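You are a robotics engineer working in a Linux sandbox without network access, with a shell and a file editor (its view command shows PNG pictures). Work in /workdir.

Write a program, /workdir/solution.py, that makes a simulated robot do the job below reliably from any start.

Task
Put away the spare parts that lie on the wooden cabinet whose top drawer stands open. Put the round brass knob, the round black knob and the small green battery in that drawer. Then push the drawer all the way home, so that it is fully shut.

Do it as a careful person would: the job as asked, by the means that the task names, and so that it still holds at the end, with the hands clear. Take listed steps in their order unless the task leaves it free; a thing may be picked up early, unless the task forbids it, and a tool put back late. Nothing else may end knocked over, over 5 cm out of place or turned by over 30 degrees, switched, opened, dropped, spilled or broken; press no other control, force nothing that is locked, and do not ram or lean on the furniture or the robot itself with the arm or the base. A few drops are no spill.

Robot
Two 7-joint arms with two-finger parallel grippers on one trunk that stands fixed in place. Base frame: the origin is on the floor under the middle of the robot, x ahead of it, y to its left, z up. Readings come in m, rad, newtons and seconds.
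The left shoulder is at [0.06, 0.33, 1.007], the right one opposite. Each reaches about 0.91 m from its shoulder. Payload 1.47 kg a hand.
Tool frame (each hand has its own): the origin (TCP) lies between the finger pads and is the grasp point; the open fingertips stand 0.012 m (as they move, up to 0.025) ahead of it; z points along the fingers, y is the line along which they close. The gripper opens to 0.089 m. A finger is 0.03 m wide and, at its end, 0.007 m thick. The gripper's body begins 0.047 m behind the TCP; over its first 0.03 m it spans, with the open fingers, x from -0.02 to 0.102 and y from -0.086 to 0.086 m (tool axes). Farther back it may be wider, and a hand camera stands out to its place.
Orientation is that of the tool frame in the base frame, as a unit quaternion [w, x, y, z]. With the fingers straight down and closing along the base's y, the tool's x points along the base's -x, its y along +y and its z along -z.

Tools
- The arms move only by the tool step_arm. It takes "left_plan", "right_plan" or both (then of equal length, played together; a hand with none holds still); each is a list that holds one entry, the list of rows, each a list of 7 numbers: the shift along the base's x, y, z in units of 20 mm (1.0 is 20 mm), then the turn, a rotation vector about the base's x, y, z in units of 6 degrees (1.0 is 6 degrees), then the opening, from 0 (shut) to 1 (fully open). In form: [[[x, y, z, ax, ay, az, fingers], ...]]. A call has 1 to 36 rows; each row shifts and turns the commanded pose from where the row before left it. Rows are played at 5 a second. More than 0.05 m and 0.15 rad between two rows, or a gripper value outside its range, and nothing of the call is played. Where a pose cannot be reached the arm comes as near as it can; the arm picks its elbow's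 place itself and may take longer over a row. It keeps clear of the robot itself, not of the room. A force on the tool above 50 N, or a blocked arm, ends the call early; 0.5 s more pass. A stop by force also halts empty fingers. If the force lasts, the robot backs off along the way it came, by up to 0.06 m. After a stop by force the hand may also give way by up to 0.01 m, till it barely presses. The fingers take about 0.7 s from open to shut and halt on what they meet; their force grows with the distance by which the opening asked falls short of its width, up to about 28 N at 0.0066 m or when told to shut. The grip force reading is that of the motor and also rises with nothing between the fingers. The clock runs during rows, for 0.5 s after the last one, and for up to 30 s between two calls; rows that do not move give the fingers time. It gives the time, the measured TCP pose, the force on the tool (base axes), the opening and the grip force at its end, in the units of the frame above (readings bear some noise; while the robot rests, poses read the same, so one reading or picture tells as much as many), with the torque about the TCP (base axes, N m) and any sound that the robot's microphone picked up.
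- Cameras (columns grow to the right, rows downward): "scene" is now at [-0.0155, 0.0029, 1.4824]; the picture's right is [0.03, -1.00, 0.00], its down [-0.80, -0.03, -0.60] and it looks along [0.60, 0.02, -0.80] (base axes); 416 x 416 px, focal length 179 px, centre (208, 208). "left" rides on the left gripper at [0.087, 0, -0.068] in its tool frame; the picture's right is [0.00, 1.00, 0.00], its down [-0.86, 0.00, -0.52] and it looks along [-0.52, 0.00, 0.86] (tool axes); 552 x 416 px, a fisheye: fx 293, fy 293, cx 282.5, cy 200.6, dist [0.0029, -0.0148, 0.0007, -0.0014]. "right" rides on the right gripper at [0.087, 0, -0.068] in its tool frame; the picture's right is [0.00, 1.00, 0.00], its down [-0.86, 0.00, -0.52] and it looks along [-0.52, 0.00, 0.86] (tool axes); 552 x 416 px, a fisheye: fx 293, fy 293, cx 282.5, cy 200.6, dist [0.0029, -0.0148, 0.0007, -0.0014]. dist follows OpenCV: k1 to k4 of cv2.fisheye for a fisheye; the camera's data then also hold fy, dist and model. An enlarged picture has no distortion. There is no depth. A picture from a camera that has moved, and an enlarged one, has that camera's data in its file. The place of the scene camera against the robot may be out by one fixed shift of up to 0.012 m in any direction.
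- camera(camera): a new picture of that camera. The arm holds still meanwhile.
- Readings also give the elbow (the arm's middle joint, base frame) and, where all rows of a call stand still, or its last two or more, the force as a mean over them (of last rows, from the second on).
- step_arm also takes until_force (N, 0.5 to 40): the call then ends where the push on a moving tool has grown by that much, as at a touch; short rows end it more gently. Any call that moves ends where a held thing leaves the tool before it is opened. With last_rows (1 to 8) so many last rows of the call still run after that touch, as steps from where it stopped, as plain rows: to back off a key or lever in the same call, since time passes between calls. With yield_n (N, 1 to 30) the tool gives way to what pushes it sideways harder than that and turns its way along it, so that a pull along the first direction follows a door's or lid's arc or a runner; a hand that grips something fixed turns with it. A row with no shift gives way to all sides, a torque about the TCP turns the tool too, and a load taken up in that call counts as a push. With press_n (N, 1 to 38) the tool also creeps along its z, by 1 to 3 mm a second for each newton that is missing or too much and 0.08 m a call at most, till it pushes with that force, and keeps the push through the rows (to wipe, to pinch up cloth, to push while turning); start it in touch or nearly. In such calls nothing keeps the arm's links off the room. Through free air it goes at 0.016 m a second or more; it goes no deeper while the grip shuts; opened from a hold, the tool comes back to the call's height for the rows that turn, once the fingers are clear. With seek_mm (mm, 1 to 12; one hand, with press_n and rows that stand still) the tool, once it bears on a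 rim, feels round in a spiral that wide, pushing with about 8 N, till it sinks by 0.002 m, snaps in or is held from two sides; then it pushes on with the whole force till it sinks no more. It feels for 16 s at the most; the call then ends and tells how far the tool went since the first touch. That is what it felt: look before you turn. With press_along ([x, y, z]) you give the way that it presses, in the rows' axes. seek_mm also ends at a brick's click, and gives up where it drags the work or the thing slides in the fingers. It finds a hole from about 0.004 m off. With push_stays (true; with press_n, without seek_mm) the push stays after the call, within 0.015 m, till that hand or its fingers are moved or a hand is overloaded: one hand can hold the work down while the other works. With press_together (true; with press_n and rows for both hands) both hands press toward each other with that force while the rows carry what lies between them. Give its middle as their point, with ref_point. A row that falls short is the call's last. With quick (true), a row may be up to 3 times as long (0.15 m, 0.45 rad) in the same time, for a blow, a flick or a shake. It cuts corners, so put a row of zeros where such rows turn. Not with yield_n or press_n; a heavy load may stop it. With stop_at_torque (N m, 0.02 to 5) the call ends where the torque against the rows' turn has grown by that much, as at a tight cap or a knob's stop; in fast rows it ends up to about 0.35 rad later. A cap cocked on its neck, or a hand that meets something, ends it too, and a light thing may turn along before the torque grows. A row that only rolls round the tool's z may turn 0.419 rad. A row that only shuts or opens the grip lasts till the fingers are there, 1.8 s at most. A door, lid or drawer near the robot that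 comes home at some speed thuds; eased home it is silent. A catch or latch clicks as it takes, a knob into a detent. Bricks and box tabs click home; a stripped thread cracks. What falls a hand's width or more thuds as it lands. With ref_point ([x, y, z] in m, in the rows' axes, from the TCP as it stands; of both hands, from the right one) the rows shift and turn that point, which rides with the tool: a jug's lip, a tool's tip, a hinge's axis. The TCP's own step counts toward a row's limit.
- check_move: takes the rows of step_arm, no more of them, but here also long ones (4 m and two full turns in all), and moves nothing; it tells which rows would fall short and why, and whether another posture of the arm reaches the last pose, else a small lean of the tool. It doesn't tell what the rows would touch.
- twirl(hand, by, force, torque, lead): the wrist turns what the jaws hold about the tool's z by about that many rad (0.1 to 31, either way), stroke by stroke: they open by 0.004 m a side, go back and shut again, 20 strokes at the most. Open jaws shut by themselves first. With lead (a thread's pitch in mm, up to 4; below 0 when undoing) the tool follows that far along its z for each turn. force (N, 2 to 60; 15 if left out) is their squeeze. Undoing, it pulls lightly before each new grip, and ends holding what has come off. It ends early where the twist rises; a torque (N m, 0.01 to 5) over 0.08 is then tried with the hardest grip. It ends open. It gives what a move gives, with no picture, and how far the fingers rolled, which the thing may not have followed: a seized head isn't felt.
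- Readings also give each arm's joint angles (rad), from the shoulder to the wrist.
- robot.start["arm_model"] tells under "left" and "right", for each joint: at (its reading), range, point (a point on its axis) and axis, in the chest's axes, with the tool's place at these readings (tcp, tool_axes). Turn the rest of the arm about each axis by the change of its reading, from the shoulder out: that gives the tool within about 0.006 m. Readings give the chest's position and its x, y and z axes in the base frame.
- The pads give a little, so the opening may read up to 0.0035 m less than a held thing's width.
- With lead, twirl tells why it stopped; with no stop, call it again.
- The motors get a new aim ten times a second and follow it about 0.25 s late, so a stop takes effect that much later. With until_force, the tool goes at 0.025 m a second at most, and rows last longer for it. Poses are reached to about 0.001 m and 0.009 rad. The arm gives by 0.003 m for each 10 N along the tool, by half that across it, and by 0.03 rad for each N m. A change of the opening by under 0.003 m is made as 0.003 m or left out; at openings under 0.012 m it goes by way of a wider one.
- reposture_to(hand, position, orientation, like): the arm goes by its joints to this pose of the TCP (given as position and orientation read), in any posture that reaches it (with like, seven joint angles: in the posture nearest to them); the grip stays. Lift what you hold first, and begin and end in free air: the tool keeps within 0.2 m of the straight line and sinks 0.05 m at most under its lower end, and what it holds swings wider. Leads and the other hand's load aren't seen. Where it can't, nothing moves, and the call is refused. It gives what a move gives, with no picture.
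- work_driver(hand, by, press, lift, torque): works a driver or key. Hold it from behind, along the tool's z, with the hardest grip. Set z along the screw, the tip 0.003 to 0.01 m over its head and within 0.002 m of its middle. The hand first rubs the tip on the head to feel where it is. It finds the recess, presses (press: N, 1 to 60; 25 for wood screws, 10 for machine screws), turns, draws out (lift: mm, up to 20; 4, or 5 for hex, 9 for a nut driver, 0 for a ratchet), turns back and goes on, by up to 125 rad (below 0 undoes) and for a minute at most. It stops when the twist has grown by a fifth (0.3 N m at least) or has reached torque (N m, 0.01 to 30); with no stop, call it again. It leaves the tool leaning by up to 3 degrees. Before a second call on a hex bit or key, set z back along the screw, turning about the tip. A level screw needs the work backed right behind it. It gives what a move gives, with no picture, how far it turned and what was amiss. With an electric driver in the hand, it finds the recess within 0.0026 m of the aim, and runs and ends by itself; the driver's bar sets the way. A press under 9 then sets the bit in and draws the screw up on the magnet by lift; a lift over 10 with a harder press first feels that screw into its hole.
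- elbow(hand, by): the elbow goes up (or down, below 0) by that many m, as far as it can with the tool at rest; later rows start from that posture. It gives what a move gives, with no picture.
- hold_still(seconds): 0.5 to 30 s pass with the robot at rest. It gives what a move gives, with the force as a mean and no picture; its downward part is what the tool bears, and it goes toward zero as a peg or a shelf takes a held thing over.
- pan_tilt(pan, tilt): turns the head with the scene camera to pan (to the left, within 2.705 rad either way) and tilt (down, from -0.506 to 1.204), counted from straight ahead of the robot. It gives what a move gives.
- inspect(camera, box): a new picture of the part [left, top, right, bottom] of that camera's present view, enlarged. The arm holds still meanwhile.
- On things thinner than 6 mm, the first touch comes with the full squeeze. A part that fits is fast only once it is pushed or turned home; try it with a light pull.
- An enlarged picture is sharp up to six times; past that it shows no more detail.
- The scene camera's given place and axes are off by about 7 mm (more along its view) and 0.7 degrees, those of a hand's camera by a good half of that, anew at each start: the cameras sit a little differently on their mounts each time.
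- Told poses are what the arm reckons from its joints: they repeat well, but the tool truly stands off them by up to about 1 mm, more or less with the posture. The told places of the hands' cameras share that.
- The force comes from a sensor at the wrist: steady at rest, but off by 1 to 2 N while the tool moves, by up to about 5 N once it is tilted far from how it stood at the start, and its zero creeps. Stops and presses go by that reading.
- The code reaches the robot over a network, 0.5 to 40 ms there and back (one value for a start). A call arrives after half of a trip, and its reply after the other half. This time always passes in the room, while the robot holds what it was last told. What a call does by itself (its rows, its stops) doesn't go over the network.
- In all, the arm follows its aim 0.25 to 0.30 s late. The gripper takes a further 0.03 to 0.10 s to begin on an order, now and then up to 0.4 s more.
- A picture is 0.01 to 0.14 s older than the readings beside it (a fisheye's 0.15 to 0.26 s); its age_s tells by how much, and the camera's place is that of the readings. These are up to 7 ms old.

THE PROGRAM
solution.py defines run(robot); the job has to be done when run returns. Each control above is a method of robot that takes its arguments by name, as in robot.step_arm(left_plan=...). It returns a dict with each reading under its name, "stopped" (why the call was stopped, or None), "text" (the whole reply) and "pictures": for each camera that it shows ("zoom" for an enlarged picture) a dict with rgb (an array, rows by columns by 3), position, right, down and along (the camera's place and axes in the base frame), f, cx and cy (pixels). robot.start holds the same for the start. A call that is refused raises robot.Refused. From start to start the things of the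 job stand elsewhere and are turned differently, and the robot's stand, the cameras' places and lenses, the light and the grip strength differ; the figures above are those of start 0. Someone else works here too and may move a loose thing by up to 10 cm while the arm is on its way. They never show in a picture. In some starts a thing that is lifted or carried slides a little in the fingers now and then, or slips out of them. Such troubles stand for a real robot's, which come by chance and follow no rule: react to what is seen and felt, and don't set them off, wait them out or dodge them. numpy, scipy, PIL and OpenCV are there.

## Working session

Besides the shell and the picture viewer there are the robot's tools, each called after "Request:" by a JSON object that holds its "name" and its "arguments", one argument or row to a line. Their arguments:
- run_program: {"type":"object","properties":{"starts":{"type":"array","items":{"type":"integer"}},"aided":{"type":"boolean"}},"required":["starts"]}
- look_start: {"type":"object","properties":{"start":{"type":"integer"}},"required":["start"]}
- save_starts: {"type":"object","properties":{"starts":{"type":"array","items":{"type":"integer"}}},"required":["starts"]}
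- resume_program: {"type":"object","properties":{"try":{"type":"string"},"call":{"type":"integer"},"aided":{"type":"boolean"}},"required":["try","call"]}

Start 0 reads:
clock: 0.0
left_position: [0.3462, 0.1841, 1.1606]
left_orientation: [0.0, 0.0, 1.0, 0.002]
left_force: [0.0, 0.0, 0.0]
left_ft_torque: [0.0, 0.0, 0.0]
left_width: 0.0888
left_grip_force: 0.0
left_joint angles: [1.11, -0.538, -0.415, 1.922, -0.213, 1.717, -2.423]
left_elbow: [0.0312, 0.437, 1.2829]
right_position: [0.365, -0.1414, 1.1869]
right_orientation: [0.0, -0.001, 1.0, -0.001]
right_force: [0.0, 0.0, 0.0]
right_ft_torque: [0.0, 0.0, 0.0]
right_width: 0.0888
right_grip_force: 0.0
right_joint angles: [1.042, -0.351, -0.358, 1.726, -0.124, 1.744, -2.461]
right_elbow: [0.048, -0.3859, 1.299]
chest position: [0.0001, 0.0001, 1.007]
chest axes: [[1.0, 0.0, 0.0], [0.0, 1.0, 0.0], [0.0, 0.0, 1.0]]
head pan, tilt: [0.033, 0.922]
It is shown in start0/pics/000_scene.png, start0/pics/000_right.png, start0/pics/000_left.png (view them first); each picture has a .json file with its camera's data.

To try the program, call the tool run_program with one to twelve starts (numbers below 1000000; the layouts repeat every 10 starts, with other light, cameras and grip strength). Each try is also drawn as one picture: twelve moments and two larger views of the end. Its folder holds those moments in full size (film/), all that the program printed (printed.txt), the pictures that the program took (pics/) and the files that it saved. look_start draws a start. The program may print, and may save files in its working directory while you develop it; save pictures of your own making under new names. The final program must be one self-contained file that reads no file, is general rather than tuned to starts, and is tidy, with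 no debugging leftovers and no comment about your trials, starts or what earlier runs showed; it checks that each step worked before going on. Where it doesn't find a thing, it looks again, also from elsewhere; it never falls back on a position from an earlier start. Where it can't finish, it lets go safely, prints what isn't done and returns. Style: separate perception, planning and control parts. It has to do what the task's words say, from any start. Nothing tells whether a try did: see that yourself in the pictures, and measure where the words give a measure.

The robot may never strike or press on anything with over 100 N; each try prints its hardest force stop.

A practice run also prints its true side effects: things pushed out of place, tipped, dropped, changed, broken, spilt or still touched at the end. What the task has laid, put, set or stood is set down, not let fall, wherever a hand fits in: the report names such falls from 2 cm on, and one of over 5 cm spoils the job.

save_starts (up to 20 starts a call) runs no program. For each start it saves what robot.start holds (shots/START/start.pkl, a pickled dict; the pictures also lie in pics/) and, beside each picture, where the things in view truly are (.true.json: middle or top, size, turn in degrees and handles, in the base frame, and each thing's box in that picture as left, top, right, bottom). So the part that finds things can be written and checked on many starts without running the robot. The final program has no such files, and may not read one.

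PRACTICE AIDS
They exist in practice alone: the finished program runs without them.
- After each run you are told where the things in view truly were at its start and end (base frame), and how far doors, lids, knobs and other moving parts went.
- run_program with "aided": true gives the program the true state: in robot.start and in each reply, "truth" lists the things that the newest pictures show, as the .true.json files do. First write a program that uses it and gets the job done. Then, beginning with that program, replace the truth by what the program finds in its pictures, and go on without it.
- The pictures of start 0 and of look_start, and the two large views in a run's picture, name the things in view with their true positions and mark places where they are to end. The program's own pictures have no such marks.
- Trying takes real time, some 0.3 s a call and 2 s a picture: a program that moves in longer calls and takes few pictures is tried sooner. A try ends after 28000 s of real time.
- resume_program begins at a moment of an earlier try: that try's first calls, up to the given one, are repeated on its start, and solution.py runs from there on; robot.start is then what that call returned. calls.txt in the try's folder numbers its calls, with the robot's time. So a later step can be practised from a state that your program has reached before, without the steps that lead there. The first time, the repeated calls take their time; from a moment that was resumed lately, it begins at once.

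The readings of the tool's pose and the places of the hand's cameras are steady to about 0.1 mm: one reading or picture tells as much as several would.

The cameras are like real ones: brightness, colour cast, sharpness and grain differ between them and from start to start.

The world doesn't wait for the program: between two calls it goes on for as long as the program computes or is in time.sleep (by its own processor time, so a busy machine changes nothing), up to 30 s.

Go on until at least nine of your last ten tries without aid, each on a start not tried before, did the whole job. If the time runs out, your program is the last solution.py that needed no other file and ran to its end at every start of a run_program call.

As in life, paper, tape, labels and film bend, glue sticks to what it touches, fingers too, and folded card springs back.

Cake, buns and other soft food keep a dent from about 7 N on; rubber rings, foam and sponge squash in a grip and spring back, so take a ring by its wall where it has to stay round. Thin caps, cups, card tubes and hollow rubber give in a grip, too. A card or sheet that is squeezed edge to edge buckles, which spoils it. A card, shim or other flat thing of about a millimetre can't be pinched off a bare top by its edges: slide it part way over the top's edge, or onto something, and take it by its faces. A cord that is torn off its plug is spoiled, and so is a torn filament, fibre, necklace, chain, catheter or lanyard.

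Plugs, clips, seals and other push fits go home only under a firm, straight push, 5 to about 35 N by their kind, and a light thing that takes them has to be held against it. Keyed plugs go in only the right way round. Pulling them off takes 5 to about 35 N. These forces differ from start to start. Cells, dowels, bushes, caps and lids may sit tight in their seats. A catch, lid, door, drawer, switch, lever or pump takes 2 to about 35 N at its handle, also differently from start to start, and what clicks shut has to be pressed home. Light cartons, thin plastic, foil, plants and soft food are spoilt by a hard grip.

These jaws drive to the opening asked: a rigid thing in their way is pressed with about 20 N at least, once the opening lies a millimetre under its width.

```bash
cd /workdir; ls -laR . | head -50; for f in start0/pics/*.json; do echo $f; cat $f; echo; done; nproc; free -g; python3 -c "import sys,numpy,scipy,cv2,PIL; print(sys.version,numpy.__version__,scipy.__version__,cv2.__version__,PIL.__version__)"; pip list 2>/dev/null
```

```text
.:
total 16
drwxr-xr-x  4 agent agent 4096 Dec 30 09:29 .
drwxr-xr-x 22 root  root  4096 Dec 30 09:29 ..
drwxr-xr-x  2 agent agent 4096 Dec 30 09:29 pics
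drwxr-xr-x  3 agent agent 4096 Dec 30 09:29 start0

./pics:
total 8
drwxr-xr-x 2 agent agent 4096 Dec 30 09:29 .
drwxr-xr-x 4 agent agent 4096 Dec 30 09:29 ..

./start0:
total 12
drwxr-xr-x 3 agent agent 4096 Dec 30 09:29 .
drwxr-xr-x 4 agent agent 4096 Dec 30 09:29 ..
drwxr-xr-x 2 agent agent 4096 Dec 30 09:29 pics

./start0/pics:
total 908
drwxr-xr-x 2 agent agent   4096 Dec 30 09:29 .
drwxr-xr-x 3 agent agent   4096 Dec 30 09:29 ..
-rw-r--r-- 1 agent agent    271 Jan  1  1970 000_left.json
-rw-r--r-- 1 agent agent 281166 Jan  1  1970 000_left.png
-rw-r--r-- 1 agent agent    274 Jan  1  1970 000_right.json
-rw-r--r-- 1 agent agent 348437 Jan  1  1970 000_right.png
-rw-r--r-- 1 agent agent    199 Jan  1  1970 000_scene.json
-rw-r--r-- 1 agent agent 272296 Jan  1  1970 000_scene.png
start0/pics/000_left.json
{"position": [0.2592, 0.1833, 1.2279], "right": [-0.0022, 1.0, 0.0037], "down": [0.856, -0.0001, 0.5169], "along": [0.5169, 0.0043, -0.856], "f": 293.0, "cx": 282.5, "cy": 200.6, "fy": 293.0, "dist": [0.0029, -0.0148, 0.0007, -0.0014], "model": "fisheye", "age_s": 0.165}
start0/pics/000_right.json
{"position": [0.2787, -0.1413, 1.2549], "right": [-0.0037, 1.0, -0.0003], "down": [0.8559, 0.0033, 0.5171], "along": [0.5171, 0.0016, -0.8559], "f": 293.0, "cx": 282.5, "cy": 200.6, "fy": 293.0, "dist": [0.0029, -0.0148, 0.0007, -0.0014], "model": "fisheye", "age_s": 0.175}
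start0/pics/000_scene.json
{"position": [-0.0155, 0.0029, 1.4824], "right": [0.0328, -0.9995, 0.0], "down": [-0.7959, -0.0261, -0.6049], "along": [0.6046, 0.0198, -0.7963], "f": 179.1, "cx": 208.0, "cy": 208.0, "age_s": 0.035}
2
               total        used        free      shared  buff/cache   available
Mem:               3           0           3           0           0           3
Swap:              0           0           0
3.13.15 (main, Aug  5 2026, 12:25:43) [GCC 15.3.0] 2.3.5 1.16.1 4.12.0 12.3.0
```

View /workdir/start0/pics/000_scene.png

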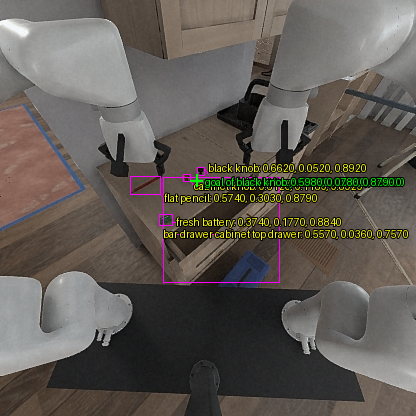

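View /workdir/start0/pics/000_right.png

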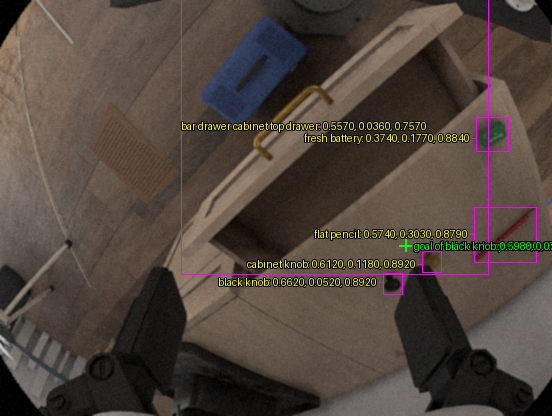

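View /workdir/start0/pics/000_left.png

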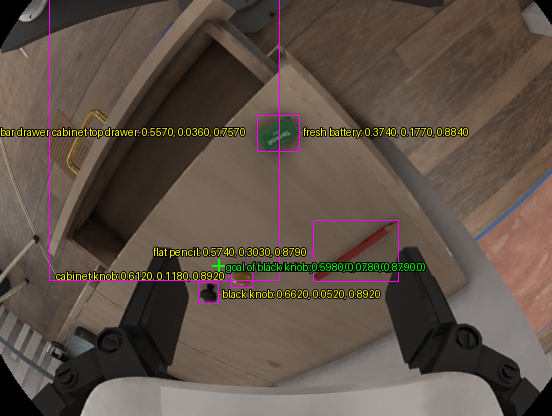

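Request:
{"name": "save_starts", "arguments": {
  "starts": [0,1,2,3,4,5,6,7,8,9,10,11,12,13,14,15,16,17,18,19]
}}

```text
shots/0: start.pkl, pics/000_scene.true.json, pics/000_right.true.json, pics/000_left.true.json
shots/1: start.pkl, pics/000_scene.true.json, pics/000_right.true.json, pics/000_left.true.json
shots/2: start.pkl, pics/000_scene.true.json, pics/000_right.true.json, pics/000_left.true.json
shots/3: start.pkl, pics/000_scene.true.json, pics/000_right.true.json, pics/000_left.true.json
shots/4: start.pkl, pics/000_scene.true.json, pics/000_right.true.json, pics/000_left.true.json
shots/5: start.pkl, pics/000_scene.true.json, pics/000_right.true.json, pics/000_left.true.json
shots/6: start.pkl, pics/000_scene.true.json, pics/000_right.true.json, pics/000_left.true.json
shots/7: start.pkl, pics/000_scene.true.json, pics/000_right.true.json, pics/000_left.true.json
shots/8: start.pkl, pics/000_scene.true.json, pics/000_right.true.json, pics/000_left.true.json
shots/9: start.pkl, pics/000_scene.true.json, pics/000_right.true.json, pics/000_left.true.json
shots/10: start.pkl, pics/000_scene.true.json, pics/000_right.true.json, pics/000_left.true.json
shots/11: start.pkl, pics/000_scene.true.json, pics/000_right.true.json, pics/000_left.true.json
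shots/12: start.pkl, pics/000_scene.true.json, pics/000_right.true.json, pics/000_left.true.json
shots/13: start.pkl, pics/000_scene.true.json, pics/000_right.true.json, pics/000_left.true.json
shots/14: start.pkl, pics/000_scene.true.json, pics/000_right.true.json, pics/000_left.true.json
shots/15: start.pkl, pics/000_scene.true.json, pics/000_right.true.json, pics/000_left.true.json
shots/16: start.pkl, pics/000_scene.true.json, pics/000_right.true.json, pics/000_left.true.json
shots/17: start.pkl, pics/000_scene.true.json, pics/000_right.true.json, pics/000_left.true.json
shots/18: start.pkl, pics/000_scene.true.json, pics/000_right.true.json, pics/000_left.true.json
shots/19: start.pkl, pics/000_scene.true.json, pics/000_right.true.json, pics/000_left.true.json
```

```bash
cd /workdir; ls shots/0 shots/0/pics; cat shots/0/pics/000_left.true.json; echo; python3 -c "
import pickle,numpy as np
s=pickle.load(open('shots/0/start.pkl','rb'))
def show(d,i=0):
    for k,v in d.items():
        if isinstance(v,dict): print(' '*i,k); show(v,i+2)
        elif isinstance(v,np.ndarray): print(' '*i,k,'arr',v.shape,v.dtype, v if v.size<10 else '')
        else: print(' '*i,k,repr(v))
show(s)
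"
```

```text
shots/0:
pics
start.pkl

shots/0/pics:
000_left.json
000_left.png
000_left.true.json
000_right.json
000_right.png
000_right.true.json
000_scene.json
000_scene.png
000_scene.true.json
{"time_s": 0.0, "things": [{"name": "cabinet knob", "centre": [0.612, 0.118, 0.892], "size": [0.032, 0.032, 0.032], "yaw": 110.0, "tilt": 0, "foot_top_z": [0.876, 0.908], "box": [231, 264, 252, 287]}, {"name": "bar drawer cabinet top drawer", "centre": [0.557, 0.036, 0.757], "handles": [[0.374, -0.146, 0.848]], "moves": "slides", "axis": [-0.71, -0.71, 0.0], "now": 0.12, "shut_open": [0.0, 0.44], "box": [49, -15, 279, 280]}, {"name": "fresh battery", "centre": [0.374, 0.177, 0.884], "size": [0.048, 0.026, 0.017], "yaw": -60.0, "tilt": 0, "foot_top_z": [0.876, 0.893], "box": [257, 115, 299, 151]}, {"name": "black knob", "centre": [0.662, 0.052, 0.892], "size": [0.032, 0.032, 0.032], "yaw": -170.0, "tilt": 0, "foot_top_z": [0.876, 0.908], "box": [198, 282, 218, 303]}, {"name": "flat pencil", "centre": [0.574, 0.303, 0.879], "size": [0.17, 0.014, 0.007], "yaw": 135.0, "tilt": 0, "foot_top_z": [0.876, 0.883], "box": [313, 220, 398, 281]}]}
 stopped None
 text 'clock: 0.0\nleft_position: [0.3462, 0.1841, 1.1606]\nleft_orientation: [0.0, 0.0, 1.0, 0.002]\nleft_force: [0.0, 0.0, 0.0]\nleft_ft_torque: [0.0, 0.0, 0.0]\nleft_width: 0.0888\nleft_grip_force: 0.0\nleft_joint angles: [1.11, -0.538, -0.415, 1.922, -0.213, 1.717, -2.423]\nleft_elbow: [0.0312, 0.437, 1.2829]\nright_position: [0.365, -0.1414, 1.1869]\nright_orientation: [0.0, -0.001, 1.0, -0.001]\nright_force: [0.0, 0.0, 0.0]\nright_ft_torque: [0.0, 0.0, 0.0]\nright_width: 0.0888\nright_grip_force: 0.0\nright_joint angles: [1.042, -0.351, -0.358, 1.726, -0.124, 1.744, -2.461]\nright_elbow: [0.048, -0.3859, 1.299]\nchest position: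 [0.0001, 0.0001, 1.007]\nchest axes: [[1.0, 0.0, 0.0], [0.0, 1.0, 0.0], [0.0, 0.0, 1.0]]\nhead pan, tilt: [0.033, 0.922]'
 clock 0.0
 left_position [0.3462, 0.1841, 1.1606]
 left_orientation [0.0, 0.0, 1.0, 0.002]
 left_force [0.0, 0.0, 0.0]
 left_ft_torque [0.0, 0.0, 0.0]
 left_width 0.0888
 left_grip_force 0.0
 left_joint angles [1.11, -0.538, -0.415, 1.922, -0.213, 1.717, -2.423]
 left_elbow [0.0312, 0.437, 1.2829]
 right_position [0.365, -0.1414, 1.1869]
 right_orientation [0.0, -0.001, 1.0, -0.001]
 right_force [0.0, 0.0, 0.0]
 right_ft_torque [0.0, 0.0, 0.0]
 right_width 0.0888
 right_grip_force 0.0
 right_joint angles [1.042, -0.351, -0.358, 1.726, -0.124, 1.744, -2.461]
 right_elbow [0.048, -0.3859, 1.299]
 chest position [0.0001, 0.0001, 1.007]
 chest axes [[1.0, 0.0, 0.0], [0.0, 1.0, 0.0], [0.0, 0.0, 1.0]]
 head pan, tilt [0.033, 0.922]
 pictures
   scene
     position arr (3,) float64 [-0.0155  0.0029  1.4824]
     right arr (3,) float64 [ 0.0328 -0.9995  0.    ]
     down arr (3,) float64 [-0.7959 -0.0261 -0.6049]
     along arr (3,) float64 [ 0.6046  0.0198 -0.7963]
     f 179.1
     cx 208.0
     cy 208.0
     age_s 0.035
     rgb arr (416, 416, 3) uint8 
   right
     position arr (3,) float64 [ 0.2787 -0.1413  1.2549]
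     right arr (3,) float64 [-3.7e-03  1.0e+00 -3.0e-04]
     down arr (3,) float64 [0.8559 0.0033 0.5171]
     along arr (3,) float64 [ 0.5171  0.0016 -0.8559]
     f 293.0
     cx 282.5
     cy 200.6
     fy 293.0
     dist arr (4,) float64 [ 0.0029 -0.0148  0.0007 -0.0014]
     model 'fisheye'
     age_s 0.175
     rgb arr (416, 552, 3) uint8 
   left
     position arr (3,) float64 [0.2592 0.1833 1.2279]
     right arr (3,) float64 [-0.0022  1.      0.0037]
     down arr (3,) float64 [ 8.560e-01 -1.000e-04  5.169e-01]
     along arr (3,) float64 [ 0.5169  0.0043 -0.856 ]
     f 293.0
     cx 282.5
     cy 200.6
     fy 293.0
     dist arr (4,) float64 [ 0.0029 -0.0148  0.0007 -0.0014]
     model 'fisheye'
     age_s 0.165
     rgb arr (416, 552, 3) uint8 
 arm_model
   left
     at [1.11055, -0.53704, -0.41521, 1.92231, -0.21293, 1.71653, -2.42339]
     range [[-3.05433, 3.05433], [-2.02458, 2.05949], [-3.05433, 3.05433], [-0.05236, 3.15905], [-3.05433, 3.05433], [-1.65806, 3.10669], [-3.05433, 3.05433]]
     point [[0.06, 0.33, 0.0], [0.06, 0.33, 0.0], [-0.0066, 0.4643, 0.2517], [0.0307, 0.4367, 0.2763], [0.2884, 0.2331, 0.4006], [0.2884, 0.2331, 0.4006], [0.3458, 0.1835, 0.3034]]
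     axis [[0.0, 0.0, -1.0], [0.896, 0.4441, 0.0], [0.2272, -0.4584, -0.8592], [0.6659, 0.7169, -0.2064], [-0.7454, 0.651, -0.1437], [0.6575, 0.7534, 0.0028], [-0.0006, -0.0031, 1.0]]
     slides [False, False, False, False, False, False, False]
     tcp [0.3459, 0.1839, 0.1536]
     tool_axes [[-1.0, -0.0008, -0.0006], [-0.0008, 1.0, 0.0031], [0.0006, 0.0031, -1.0]]
   right
     at [1.04161, -0.35046, -0.35797, 1.72683, -0.12357, 1.74358, -2.46144]
     range [[-3.05433, 3.05433], [-2.02458, 2.05949], [-3.05433, 3.05433], [-0.05236, 3.15905], [-3.05433, 3.05433], [-1.65806, 3.10669], [-3.05433, 3.05433]]
     point [[0.06, -0.33, 0.0], [0.06, -0.33, 0.0], [0.0092, -0.4168, 0.2752], [0.0484, -0.3863, 0.2921], [0.3059, -0.1891, 0.4267], [0.3059, -0.1891, 0.4267], [0.365, -0.1413, 0.3297]]
     axis [[0.0, 0.0, 1.0], [-0.8632, 0.5049, 0.0], [-0.1733, -0.2964, 0.9392], [-0.6423, 0.7569, 0.1203], [0.7644, 0.6214, 0.1718], [-0.6306, 0.7761, -0.0012], [0.0007, -0.001, -1.0]]
     slides [False, False, False, False, False, False, False]
     tcp [0.3651, -0.1414, 0.1799]
     tool_axes [[-1.0, -0.0022, -0.0007], [-0.0022, 1.0, -0.001], [0.0007, -0.001, -1.0]]
```

```bash
cd /workdir; python3 -c "
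import json,pickle
for i in range(20):
    print('---',i)
    seen={}
    for c in ['scene','left','right']:
        t=json.load(open(f'shots/{i}/pics/000_{c}.true.json'))
        if isinstance(t,dict): t=t.get('things',t)
        for o in t:
            seen.setdefault(o['name'],[o,[]])[1].append(c)
    s=pickle.load(open(f'shots/{i}/start.pkl','rb'))
    print(s['left_position'],s['right_position'],s['chest position'], s['head pan, tilt'])
    for n,(o,c) in seen.items():
        print({k:v for k,v in o.items() if k!='box'},c)
"
```

```text
--- 0
[0.3462, 0.1841, 1.1606] [0.365, -0.1414, 1.1869] [0.0001, 0.0001, 1.007] [0.033, 0.922]
{'name': 'cabinet knob', 'centre': [0.612, 0.118, 0.892], 'size': [0.032, 0.032, 0.032], 'yaw': 110.0, 'tilt': 0, 'foot_top_z': [0.876, 0.908]} ['scene', 'left', 'right']
{'name': 'bar drawer cabinet top drawer', 'centre': [0.557, 0.036, 0.757], 'handles': [[0.374, -0.146, 0.848]], 'moves': 'slides', 'axis': [-0.71, -0.71, 0.0], 'now': 0.12, 'shut_open': [0.0, 0.44]} ['scene', 'left', 'right']
{'name': 'fresh battery', 'centre': [0.374, 0.177, 0.884], 'size': [0.048, 0.026, 0.017], 'yaw': -60.0, 'tilt': 0, 'foot_top_z': [0.876, 0.893]} ['scene', 'left', 'right']
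{'name': 'black knob', 'centre': [0.662, 0.052, 0.892], 'size': [0.032, 0.032, 0.032], 'yaw': -170.0, 'tilt': 0, 'foot_top_z': [0.876, 0.908]} ['scene', 'left', 'right']
{'name': 'flat pencil', 'centre': [0.574, 0.303, 0.879], 'size': [0.17, 0.014, 0.007], 'yaw': 135.0, 'tilt': 0, 'foot_top_z': [0.876, 0.883]} ['scene', 'left', 'right']
--- 1
[0.3465, 0.1827, 1.1328] [0.3607, -0.1522, 1.0896] [-0.0001, -0.0001, 1.007] [0.124, 1.038]
{'name': 'cabinet knob', 'centre': [0.731, -0.034, 0.892], 'size': [0.032, 0.032, 0.032], 'yaw': 108.0, 'tilt': 0, 'foot_top_z': [0.876, 0.908]} ['scene', 'left', 'right']
{'name': 'bar drawer cabinet top drawer', 'centre': [0.592, 0.072, 0.757], 'handles': [[0.409, -0.111, 0.848]], 'moves': 'slides', 'axis': [-0.71, -0.71, 0.0], 'now': 0.12, 'shut_open': [0.0, 0.44]} ['scene', 'left', 'right']
{'name': 'fresh battery', 'centre': [0.68, 0.366, 0.884], 'size': [0.048, 0.026, 0.017], 'yaw': 44.0, 'tilt': 0, 'foot_top_z': [0.876, 0.893]} ['scene', 'left', 'right']
{'name': 'black knob', 'centre': [0.574, 0.024, 0.892], 'size': [0.032, 0.032, 0.032], 'yaw': -49.0, 'tilt': 0, 'foot_top_z': [0.876, 0.908]} ['scene', 'left', 'right']
--- 2
[0.4256, 0.2971, 1.1791] [0.3841, -0.0752, 1.1935] [-0.0, 0.0, 1.0071] [0.148, 1.052]
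{'name': 'cabinet knob', 'centre': [0.648, -0.018, 0.892], 'size': [0.032, 0.032, 0.032], 'yaw': -35.0, 'tilt': 0, 'foot_top_z': [0.876, 0.908]} ['scene', 'left', 'right']
{'name': 'bar drawer cabinet top drawer', 'centre': [0.592, 0.072, 0.757], 'handles': [[0.409, -0.111, 0.848]], 'moves': 'slides', 'axis': [-0.71, -0.71, 0.0], 'now': 0.12, 'shut_open': [0.0, 0.44]} ['scene', 'left', 'right']
{'name': 'fresh battery', 'centre': [0.547, 0.178, 0.884], 'size': [0.048, 0.026, 0.017], 'yaw': 25.0, 'tilt': 0, 'foot_top_z': [0.876, 0.893]} ['scene', 'left', 'right']
{'name': 'black knob', 'centre': [0.547, 0.269, 0.892], 'size': [0.032, 0.032, 0.032], 'yaw': -122.0, 'tilt': 0, 'foot_top_z': [0.876, 0.908]} ['scene', 'left', 'right']
--- 3
[0.3286, 0.2138, 1.1404] [0.3865, -0.0621, 1.1456] [-0.0, 0.0001, 1.0069] [0.016, 0.89]
{'name': 'cabinet knob', 'centre': [0.81, 0.163, 0.892], 'size': [0.032, 0.032, 0.032], 'yaw': 66.0, 'tilt': 0, 'foot_top_z': [0.876, 0.908]} ['scene', 'left', 'right']
{'name': 'bar drawer cabinet top drawer', 'centre': [0.663, 0.072, 0.757], 'handles': [[0.48, -0.111, 0.848]], 'moves': 'slides', 'axis': [-0.71, -0.71, 0.0], 'now': 0.12, 'shut_open': [0.0, 0.44]} ['scene', 'left', 'right']
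{'name': 'fresh battery', 'centre': [0.689, 0.389, 0.884], 'size': [0.048, 0.026, 0.017], 'yaw': -70.0, 'tilt': 0, 'foot_top_z': [0.876, 0.893]} ['scene', 'left', 'right']
{'name': 'black knob', 'centre': [0.6, 0.078, 0.892], 'size': [0.032, 0.032, 0.032], 'yaw': 163.0, 'tilt': 0, 'foot_top_z': [0.876, 0.908]} ['scene', 'left', 'right']
--- 4
[0.3493, 0.1782, 1.1806] [0.3516, -0.1721, 1.1321] [0.0001, -0.0001, 1.0071] [0.058, 0.922]
{'name': 'cabinet knob', 'centre': [0.639, -0.001, 0.892], 'size': [0.032, 0.032, 0.032], 'yaw': 143.0, 'tilt': 0, 'foot_top_z': [0.876, 0.908]} ['scene', 'left', 'right']
{'name': 'bar drawer cabinet top drawer', 'centre': [0.592, 0.072, 0.757], 'handles': [[0.409, -0.111, 0.848]], 'moves': 'slides', 'axis': [-0.71, -0.71, 0.0], 'now': 0.12, 'shut_open': [0.0, 0.44]} ['scene', 'left', 'right']
{'name': 'fresh battery', 'centre': [0.631, 0.122, 0.884], 'size': [0.048, 0.026, 0.017], 'yaw': -113.0, 'tilt': 0, 'foot_top_z': [0.876, 0.893]} ['scene', 'left', 'right']
{'name': 'black knob', 'centre': [0.576, 0.085, 0.892], 'size': [0.032, 0.032, 0.032], 'yaw': 78.0, 'tilt': 0, 'foot_top_z': [0.876, 0.908]} ['scene', 'left', 'right']
--- 5
[0.373, 0.1193, 1.1323] [0.3469, -0.183, 1.1563] [-0.0, 0.0001, 1.007] [0.138, 0.918]
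{'name': 'cabinet knob', 'centre': [0.761, -0.129, 0.892], 'size': [0.032, 0.032, 0.032], 'yaw': -162.0, 'tilt': 0, 'foot_top_z': [0.876, 0.908]} ['scene', 'left', 'right']
{'name': 'bar drawer cabinet top drawer', 'centre': [0.592, 0.072, 0.757], 'handles': [[0.409, -0.111, 0.848]], 'moves': 'slides', 'axis': [-0.71, -0.71, 0.0], 'now': 0.12, 'shut_open': [0.0, 0.44]} ['scene', 'left', 'right']
{'name': 'fresh battery', 'centre': [0.643, 0.128, 0.884], 'size': [0.048, 0.026, 0.017], 'yaw': 113.0, 'tilt': 0, 'foot_top_z': [0.876, 0.893]} ['scene', 'left', 'right']
{'name': 'black knob', 'centre': [0.655, -0.016, 0.892], 'size': [0.032, 0.032, 0.032], 'yaw': 22.0, 'tilt': 0, 'foot_top_z': [0.876, 0.908]} ['scene', 'left', 'right']
{'name': 'flat pencil', 'centre': [0.692, 0.211, 0.879], 'size': [0.17, 0.014, 0.007], 'yaw': 135.0, 'tilt': 0, 'foot_top_z': [0.876, 0.883]} ['scene', 'left', 'right']
--- 6
[0.3611, 0.1517, 1.1126] [0.3627, -0.148, 1.1448] [-0.0003, -0.0, 1.007] [0.045, 1.056]
{'name': 'cabinet knob', 'centre': [0.546, -0.025, 0.892], 'size': [0.032, 0.032, 0.032], 'yaw': 151.0, 'tilt': 0, 'foot_top_z': [0.876, 0.908]} ['scene', 'left', 'right']
{'name': 'bar drawer cabinet top drawer', 'centre': [0.557, 0.036, 0.757], 'handles': [[0.374, -0.146, 0.848]], 'moves': 'slides', 'axis': [-0.71, -0.71, 0.0], 'now': 0.12, 'shut_open': [0.0, 0.44]} ['scene', 'left', 'right']
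{'name': 'fresh battery', 'centre': [0.637, 0.194, 0.884], 'size': [0.048, 0.026, 0.017], 'yaw': 84.0, 'tilt': 0, 'foot_top_z': [0.876, 0.893]} ['scene', 'left', 'right']
{'name': 'black knob', 'centre': [0.67, 0.127, 0.892], 'size': [0.032, 0.032, 0.032], 'yaw': -42.0, 'tilt': 0, 'foot_top_z': [0.876, 0.908]} ['scene', 'left', 'right']
--- 7
[0.47, 0.3874, 1.0857] [0.3865, -0.0643, 1.0878] [-0.0, -0.0002, 1.0071] [0.042, 0.993]
{'name': 'cabinet knob', 'centre': [0.685, 0.011, 0.892], 'size': [0.032, 0.032, 0.032], 'yaw': 117.0, 'tilt': 0, 'foot_top_z': [0.876, 0.908]} ['scene', 'left', 'right']
{'name': 'bar drawer cabinet top drawer', 'centre': [0.592, 0.072, 0.757], 'handles': [[0.409, -0.111, 0.848]], 'moves': 'slides', 'axis': [-0.71, -0.71, 0.0], 'now': 0.12, 'shut_open': [0.0, 0.44]} ['scene', 'left', 'right']
{'name': 'fresh battery', 'centre': [0.712, 0.484, 0.884], 'size': [0.048, 0.026, 0.017], 'yaw': -108.0, 'tilt': 0, 'foot_top_z': [0.876, 0.893]} ['scene', 'left', 'right']
{'name': 'black knob', 'centre': [0.716, 0.285, 0.892], 'size': [0.032, 0.032, 0.032], 'yaw': 67.0, 'tilt': 0, 'foot_top_z': [0.876, 0.908]} ['scene', 'left', 'right']
{'name': 'flat pencil', 'centre': [0.823, 0.342, 0.879], 'size': [0.17, 0.014, 0.007], 'yaw': 135.0, 'tilt': 0, 'foot_top_z': [0.876, 0.883]} ['scene', 'left', 'right']
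--- 8
[0.3398, 0.1946, 1.1209] [0.3758, -0.1106, 1.187] [0.0, -0.0001, 1.0072] [0.012, 0.929]
{'name': 'cabinet knob', 'centre': [0.803, 0.12, 0.892], 'size': [0.032, 0.032, 0.032], 'yaw': -139.0, 'tilt': 0, 'foot_top_z': [0.876, 0.908]} ['scene', 'left', 'right']
{'name': 'bar drawer cabinet top drawer', 'centre': [0.628, 0.107, 0.757], 'handles': [[0.445, -0.076, 0.848]], 'moves': 'slides', 'axis': [-0.71, -0.71, 0.0], 'now': 0.12, 'shut_open': [0.0, 0.44]} ['scene', 'left', 'right']
{'name': 'fresh battery', 'centre': [0.476, 0.299, 0.884], 'size': [0.048, 0.026, 0.017], 'yaw': 113.0, 'tilt': 0, 'foot_top_z': [0.876, 0.893]} ['scene', 'left', 'right']
{'name': 'black knob', 'centre': [0.712, 0.224, 0.892], 'size': [0.032, 0.032, 0.032], 'yaw': 0.0, 'tilt': 0, 'foot_top_z': [0.876, 0.908]} ['scene', 'left', 'right']
{'name': 'flat pencil', 'centre': [0.677, 0.341, 0.879], 'size': [0.17, 0.014, 0.007], 'yaw': 135.0, 'tilt': 0, 'foot_top_z': [0.876, 0.883]} ['scene', 'left', 'right']
--- 9
[0.3783, 0.101, 1.1208] [0.3441, -0.1881, 1.11] [0.0001, -0.0001, 1.0071] [0.093, 1.011]
{'name': 'cabinet knob', 'centre': [0.652, -0.107, 0.892], 'size': [0.032, 0.032, 0.032], 'yaw': -32.0, 'tilt': 0, 'foot_top_z': [0.876, 0.908]} ['scene', 'left', 'right']
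{'name': 'bar drawer cabinet top drawer', 'centre': [0.592, 0.001, 0.757], 'handles': [[0.409, -0.182, 0.848]], 'moves': 'slides', 'axis': [-0.71, -0.71, 0.0], 'now': 0.12, 'shut_open': [0.0, 0.44]} ['scene', 'left', 'right']
{'name': 'fresh battery', 'centre': [0.615, 0.092, 0.884], 'size': [0.048, 0.026, 0.017], 'yaw': 79.0, 'tilt': 0, 'foot_top_z': [0.876, 0.893]} ['scene', 'left', 'right']
{'name': 'black knob', 'centre': [0.595, 0.01, 0.892], 'size': [0.032, 0.032, 0.032], 'yaw': 20.0, 'tilt': 0, 'foot_top_z': [0.876, 0.908]} ['scene', 'left', 'right']
{'name': 'flat pencil', 'centre': [0.746, 0.131, 0.879], 'size': [0.17, 0.014, 0.007], 'yaw': 135.0, 'tilt': 0, 'foot_top_z': [0.876, 0.883]} ['scene', 'left', 'right']
--- 10
[0.401, 0.2309, 1.0911] [0.3759, -0.1085, 1.1772] [-0.0, 0.0001, 1.007] [0.037, 1.004]
{'name': 'cabinet knob', 'centre': [0.612, 0.118, 0.892], 'size': [0.032, 0.032, 0.032], 'yaw': 110.0, 'tilt': 0, 'foot_top_z': [0.876, 0.908]} ['scene', 'left', 'right']
{'name': 'bar drawer cabinet top drawer', 'centre': [0.557, 0.036, 0.757], 'handles': [[0.374, -0.146, 0.848]], 'moves': 'slides', 'axis': [-0.71, -0.71, 0.0], 'now': 0.12, 'shut_open': [0.0, 0.44]} ['scene', 'left', 'right']
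{'name': 'fresh battery', 'centre': [0.374, 0.177, 0.884], 'size': [0.048, 0.026, 0.017], 'yaw': -60.0, 'tilt': 0, 'foot_top_z': [0.876, 0.893]} ['scene', 'left', 'right']
{'name': 'black knob', 'centre': [0.662, 0.052, 0.892], 'size': [0.032, 0.032, 0.032], 'yaw': -170.0, 'tilt': 0, 'foot_top_z': [0.876, 0.908]} ['scene', 'left', 'right']
{'name': 'flat pencil', 'centre': [0.574, 0.303, 0.879], 'size': [0.17, 0.014, 0.007], 'yaw': 135.0, 'tilt': 0, 'foot_top_z': [0.876, 0.883]} ['scene', 'left', 'right']
--- 11
[0.338, 0.1987, 1.1723] [0.3765, -0.1084, 1.1905] [-0.0, 0.0002, 1.0072] [0.119, 0.927]
{'name': 'cabinet knob', 'centre': [0.731, -0.034, 0.892], 'size': [0.032, 0.032, 0.032], 'yaw': 108.0, 'tilt': 0, 'foot_top_z': [0.876, 0.908]} ['scene', 'left', 'right']
{'name': 'bar drawer cabinet top drawer', 'centre': [0.592, 0.072, 0.757], 'handles': [[0.409, -0.111, 0.848]], 'moves': 'slides', 'axis': [-0.71, -0.71, 0.0], 'now': 0.12, 'shut_open': [0.0, 0.44]} ['scene', 'left', 'right']
{'name': 'fresh battery', 'centre': [0.68, 0.366, 0.884], 'size': [0.048, 0.026, 0.017], 'yaw': 44.0, 'tilt': 0, 'foot_top_z': [0.876, 0.893]} ['scene', 'left', 'right']
{'name': 'black knob', 'centre': [0.574, 0.024, 0.892], 'size': [0.032, 0.032, 0.032], 'yaw': -49.0, 'tilt': 0, 'foot_top_z': [0.876, 0.908]} ['scene', 'left', 'right']
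--- 12
[0.4391, 0.2431, 1.0995] [0.3835, -0.5652, 1.1223] [0.0, -0.0002, 1.007] [0.063, 1.054]
{'name': 'cabinet knob', 'centre': [0.648, -0.018, 0.892], 'size': [0.032, 0.032, 0.032], 'yaw': -35.0, 'tilt': 0, 'foot_top_z': [0.876, 0.908]} ['scene', 'left', 'right']
{'name': 'bar drawer cabinet top drawer', 'centre': [0.592, 0.072, 0.757], 'handles': [[0.409, -0.111, 0.848]], 'moves': 'slides', 'axis': [-0.71, -0.71, 0.0], 'now': 0.12, 'shut_open': [0.0, 0.44]} ['scene', 'left', 'right']
{'name': 'fresh battery', 'centre': [0.547, 0.178, 0.884], 'size': [0.048, 0.026, 0.017], 'yaw': 25.0, 'tilt': 0, 'foot_top_z': [0.876, 0.893]} ['scene', 'left', 'right']
{'name': 'black knob', 'centre': [0.547, 0.269, 0.892], 'size': [0.032, 0.032, 0.032], 'yaw': -122.0, 'tilt': 0, 'foot_top_z': [0.876, 0.908]} ['scene', 'left', 'right']
{'name': 'flat pencil', 'centre': [0.815, 0.334, 0.879], 'size': [0.17, 0.014, 0.007], 'yaw': 135.0, 'tilt': 0, 'foot_top_z': [0.876, 0.883]} ['scene', 'left', 'right']
--- 13
[0.3758, 0.2707, 1.0855] [0.3707, -0.1285, 1.0861] [0.0001, 0.0, 1.0068] [0.103, 0.944]
{'name': 'cabinet knob', 'centre': [0.81, 0.163, 0.892], 'size': [0.032, 0.032, 0.032], 'yaw': 65.0, 'tilt': 0, 'foot_top_z': [0.876, 0.908]} ['scene', 'left', 'right']
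{'name': 'bar drawer cabinet top drawer', 'centre': [0.663, 0.072, 0.757], 'handles': [[0.48, -0.111, 0.848]], 'moves': 'slides', 'axis': [-0.71, -0.71, 0.0], 'now': 0.12, 'shut_open': [0.0, 0.44]} ['scene', 'left', 'right']
{'name': 'fresh battery', 'centre': [0.689, 0.389, 0.884], 'size': [0.048, 0.026, 0.017], 'yaw': -70.0, 'tilt': 0, 'foot_top_z': [0.876, 0.893]} ['scene', 'left', 'right']
{'name': 'black knob', 'centre': [0.6, 0.078, 0.892], 'size': [0.032, 0.032, 0.032], 'yaw': 163.0, 'tilt': 0, 'foot_top_z': [0.876, 0.908]} ['scene', 'left', 'right']
{'name': 'flat pencil', 'centre': [0.731, 0.287, 0.879], 'size': [0.17, 0.014, 0.007], 'yaw': 135.0, 'tilt': 0, 'foot_top_z': [0.876, 0.883]} ['scene', 'left', 'right']
--- 14
[0.363, 0.1478, 1.1035] [0.372, -0.1205, 1.1248] [-0.0, -0.0001, 1.007] [0.169, 1.044]
{'name': 'cabinet knob', 'centre': [0.639, -0.001, 0.892], 'size': [0.032, 0.032, 0.032], 'yaw': 143.0, 'tilt': 0, 'foot_top_z': [0.876, 0.908]} ['scene', 'left', 'right']
{'name': 'bar drawer cabinet top drawer', 'centre': [0.592, 0.072, 0.757], 'handles': [[0.409, -0.111, 0.848]], 'moves': 'slides', 'axis': [-0.71, -0.71, 0.0], 'now': 0.12, 'shut_open': [0.0, 0.44]} ['scene', 'left', 'right']
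{'name': 'fresh battery', 'centre': [0.631, 0.122, 0.884], 'size': [0.048, 0.026, 0.017], 'yaw': -113.0, 'tilt': 0, 'foot_top_z': [0.876, 0.893]} ['scene', 'left', 'right']
{'name': 'black knob', 'centre': [0.576, 0.085, 0.892], 'size': [0.032, 0.032, 0.032], 'yaw': 78.0, 'tilt': 0, 'foot_top_z': [0.876, 0.908]} ['scene', 'left', 'right']
--- 15
[0.3784, 0.1013, 1.1267] [0.3371, -0.6187, 1.158] [0.0001, 0.0, 1.0068] [0.171, 1.021]
{'name': 'cabinet knob', 'centre': [0.761, -0.129, 0.892], 'size': [0.032, 0.032, 0.032], 'yaw': -162.0, 'tilt': 0, 'foot_top_z': [0.876, 0.908]} ['scene', 'left', 'right']
{'name': 'bar drawer cabinet top drawer', 'centre': [0.592, 0.072, 0.757], 'handles': [[0.409, -0.111, 0.848]], 'moves': 'slides', 'axis': [-0.71, -0.71, 0.0], 'now': 0.12, 'shut_open': [0.0, 0.44]} ['scene', 'left', 'right']
{'name': 'fresh battery', 'centre': [0.643, 0.128, 0.884], 'size': [0.048, 0.026, 0.017], 'yaw': 113.0, 'tilt': 0, 'foot_top_z': [0.876, 0.893]} ['scene', 'left', 'right']
{'name': 'black knob', 'centre': [0.655, -0.016, 0.892], 'size': [0.032, 0.032, 0.032], 'yaw': 22.0, 'tilt': 0, 'foot_top_z': [0.876, 0.908]} ['scene', 'left', 'right']
{'name': 'flat pencil', 'centre': [0.692, 0.211, 0.879], 'size': [0.17, 0.014, 0.007], 'yaw': 135.0, 'tilt': 0, 'foot_top_z': [0.876, 0.883]} ['scene', 'left', 'right']
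--- 16
[0.3439, 0.1872, 1.1746] [0.3747, -0.1145, 1.0993] [0.0001, 0.0, 1.0071] [0.023, 1.0]
{'name': 'cabinet knob', 'centre': [0.546, -0.025, 0.892], 'size': [0.032, 0.032, 0.032], 'yaw': 151.0, 'tilt': 0, 'foot_top_z': [0.876, 0.908]} ['scene', 'left', 'right']
{'name': 'bar drawer cabinet top drawer', 'centre': [0.557, 0.036, 0.757], 'handles': [[0.374, -0.146, 0.848]], 'moves': 'slides', 'axis': [-0.71, -0.71, 0.0], 'now': 0.12, 'shut_open': [0.0, 0.44]} ['scene', 'left', 'right']
{'name': 'fresh battery', 'centre': [0.637, 0.194, 0.884], 'size': [0.048, 0.026, 0.017], 'yaw': 84.0, 'tilt': 0, 'foot_top_z': [0.876, 0.893]} ['scene', 'left', 'right']
{'name': 'black knob', 'centre': [0.67, 0.127, 0.892], 'size': [0.032, 0.032, 0.032], 'yaw': -42.0, 'tilt': 0, 'foot_top_z': [0.876, 0.908]} ['scene', 'left', 'right']
--- 17
[0.3372, 0.1996, 1.1308] [0.3744, -0.1135, 1.0973] [-0.0001, 0.0, 1.0069] [0.079, 1.038]
{'name': 'cabinet knob', 'centre': [0.685, 0.011, 0.892], 'size': [0.032, 0.032, 0.032], 'yaw': 117.0, 'tilt': 0, 'foot_top_z': [0.876, 0.908]} ['scene', 'left', 'right']
{'name': 'bar drawer cabinet top drawer', 'centre': [0.592, 0.072, 0.757], 'handles': [[0.409, -0.111, 0.848]], 'moves': 'slides', 'axis': [-0.71, -0.71, 0.0], 'now': 0.12, 'shut_open': [0.0, 0.44]} ['scene', 'left', 'right']
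{'name': 'fresh battery', 'centre': [0.712, 0.484, 0.884], 'size': [0.048, 0.026, 0.017], 'yaw': -108.0, 'tilt': 0, 'foot_top_z': [0.876, 0.893]} ['scene', 'left', 'right']
{'name': 'black knob', 'centre': [0.716, 0.285, 0.892], 'size': [0.032, 0.032, 0.032], 'yaw': 67.0, 'tilt': 0, 'foot_top_z': [0.876, 0.908]} ['scene', 'left', 'right']
--- 18
[0.3722, 0.2755, 1.0936] [0.3834, -0.0781, 1.149] [0.0, -0.0002, 1.007] [0.157, 0.878]
{'name': 'cabinet knob', 'centre': [0.803, 0.12, 0.892], 'size': [0.032, 0.032, 0.032], 'yaw': -139.0, 'tilt': 0, 'foot_top_z': [0.876, 0.908]} ['scene', 'left', 'right']
{'name': 'bar drawer cabinet top drawer', 'centre': [0.628, 0.107, 0.757], 'handles': [[0.445, -0.076, 0.848]], 'moves': 'slides', 'axis': [-0.71, -0.71, 0.0], 'now': 0.12, 'shut_open': [0.0, 0.44]} ['scene', 'left', 'right']
{'name': 'fresh battery', 'centre': [0.476, 0.299, 0.884], 'size': [0.048, 0.026, 0.017], 'yaw': 113.0, 'tilt': 0, 'foot_top_z': [0.876, 0.893]} ['scene', 'left', 'right']
{'name': 'black knob', 'centre': [0.712, 0.224, 0.892], 'size': [0.032, 0.032, 0.032], 'yaw': 0.0, 'tilt': 0, 'foot_top_z': [0.876, 0.908]} ['scene', 'left', 'right']
{'name': 'flat pencil', 'centre': [0.677, 0.341, 0.879], 'size': [0.17, 0.014, 0.007], 'yaw': 135.0, 'tilt': 0, 'foot_top_z': [0.876, 0.883]} ['scene', 'left', 'right']
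--- 19
[0.3705, 0.1277, 1.1403] [0.3618, -0.1486, 1.1021] [0.0001, 0.0001, 1.007] [0.031, 1.021]
{'name': 'cabinet knob', 'centre': [0.652, -0.107, 0.892], 'size': [0.032, 0.032, 0.032], 'yaw': -32.0, 'tilt': 0, 'foot_top_z': [0.876, 0.908]} ['scene', 'left', 'right']
{'name': 'bar drawer cabinet top drawer', 'centre': [0.592, 0.001, 0.757], 'handles': [[0.409, -0.182, 0.848]], 'moves': 'slides', 'axis': [-0.71, -0.71, 0.0], 'now': 0.12, 'shut_open': [0.0, 0.44]} ['scene', 'left', 'right']
{'name': 'fresh battery', 'centre': [0.615, 0.092, 0.884], 'size': [0.048, 0.026, 0.017], 'yaw': 79.0, 'tilt': 0, 'foot_top_z': [0.876, 0.893]} ['scene', 'left', 'right']
{'name': 'black knob', 'centre': [0.595, 0.01, 0.892], 'size': [0.032, 0.032, 0.032], 'yaw': 20.0, 'tilt': 0, 'foot_top_z': [0.876, 0.908]} ['scene', 'left', 'right']
```

```bash
cd /workdir; mkdir -p dev; cat > dev/montage0.py <<'E'
import pickle,numpy as np,cv2
for cam in ['scene','left','right']:
    for h in range(2):
        ims=[pickle.load(open(f'shots/{i}/start.pkl','rb'))['pictures'][cam]['rgb'] for i in range(h*10,h*10+10)]
        ims=[im.copy() for im in ims]
        for i,im in enumerate(ims): cv2.putText(im,str(h*10+i),(5,25),0,0.8,(255,255,0),2)
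        ims+= [np.zeros_like(ims[0])]*2
        M=np.vstack([np.hstack(ims[r*4:r*4+4]) for r in range(3)])
        cv2.imwrite(f'dev/m_{cam}{h}.png',M[...,::-1])
E
python3 dev/montage0.py
```

```text
(no output)
```

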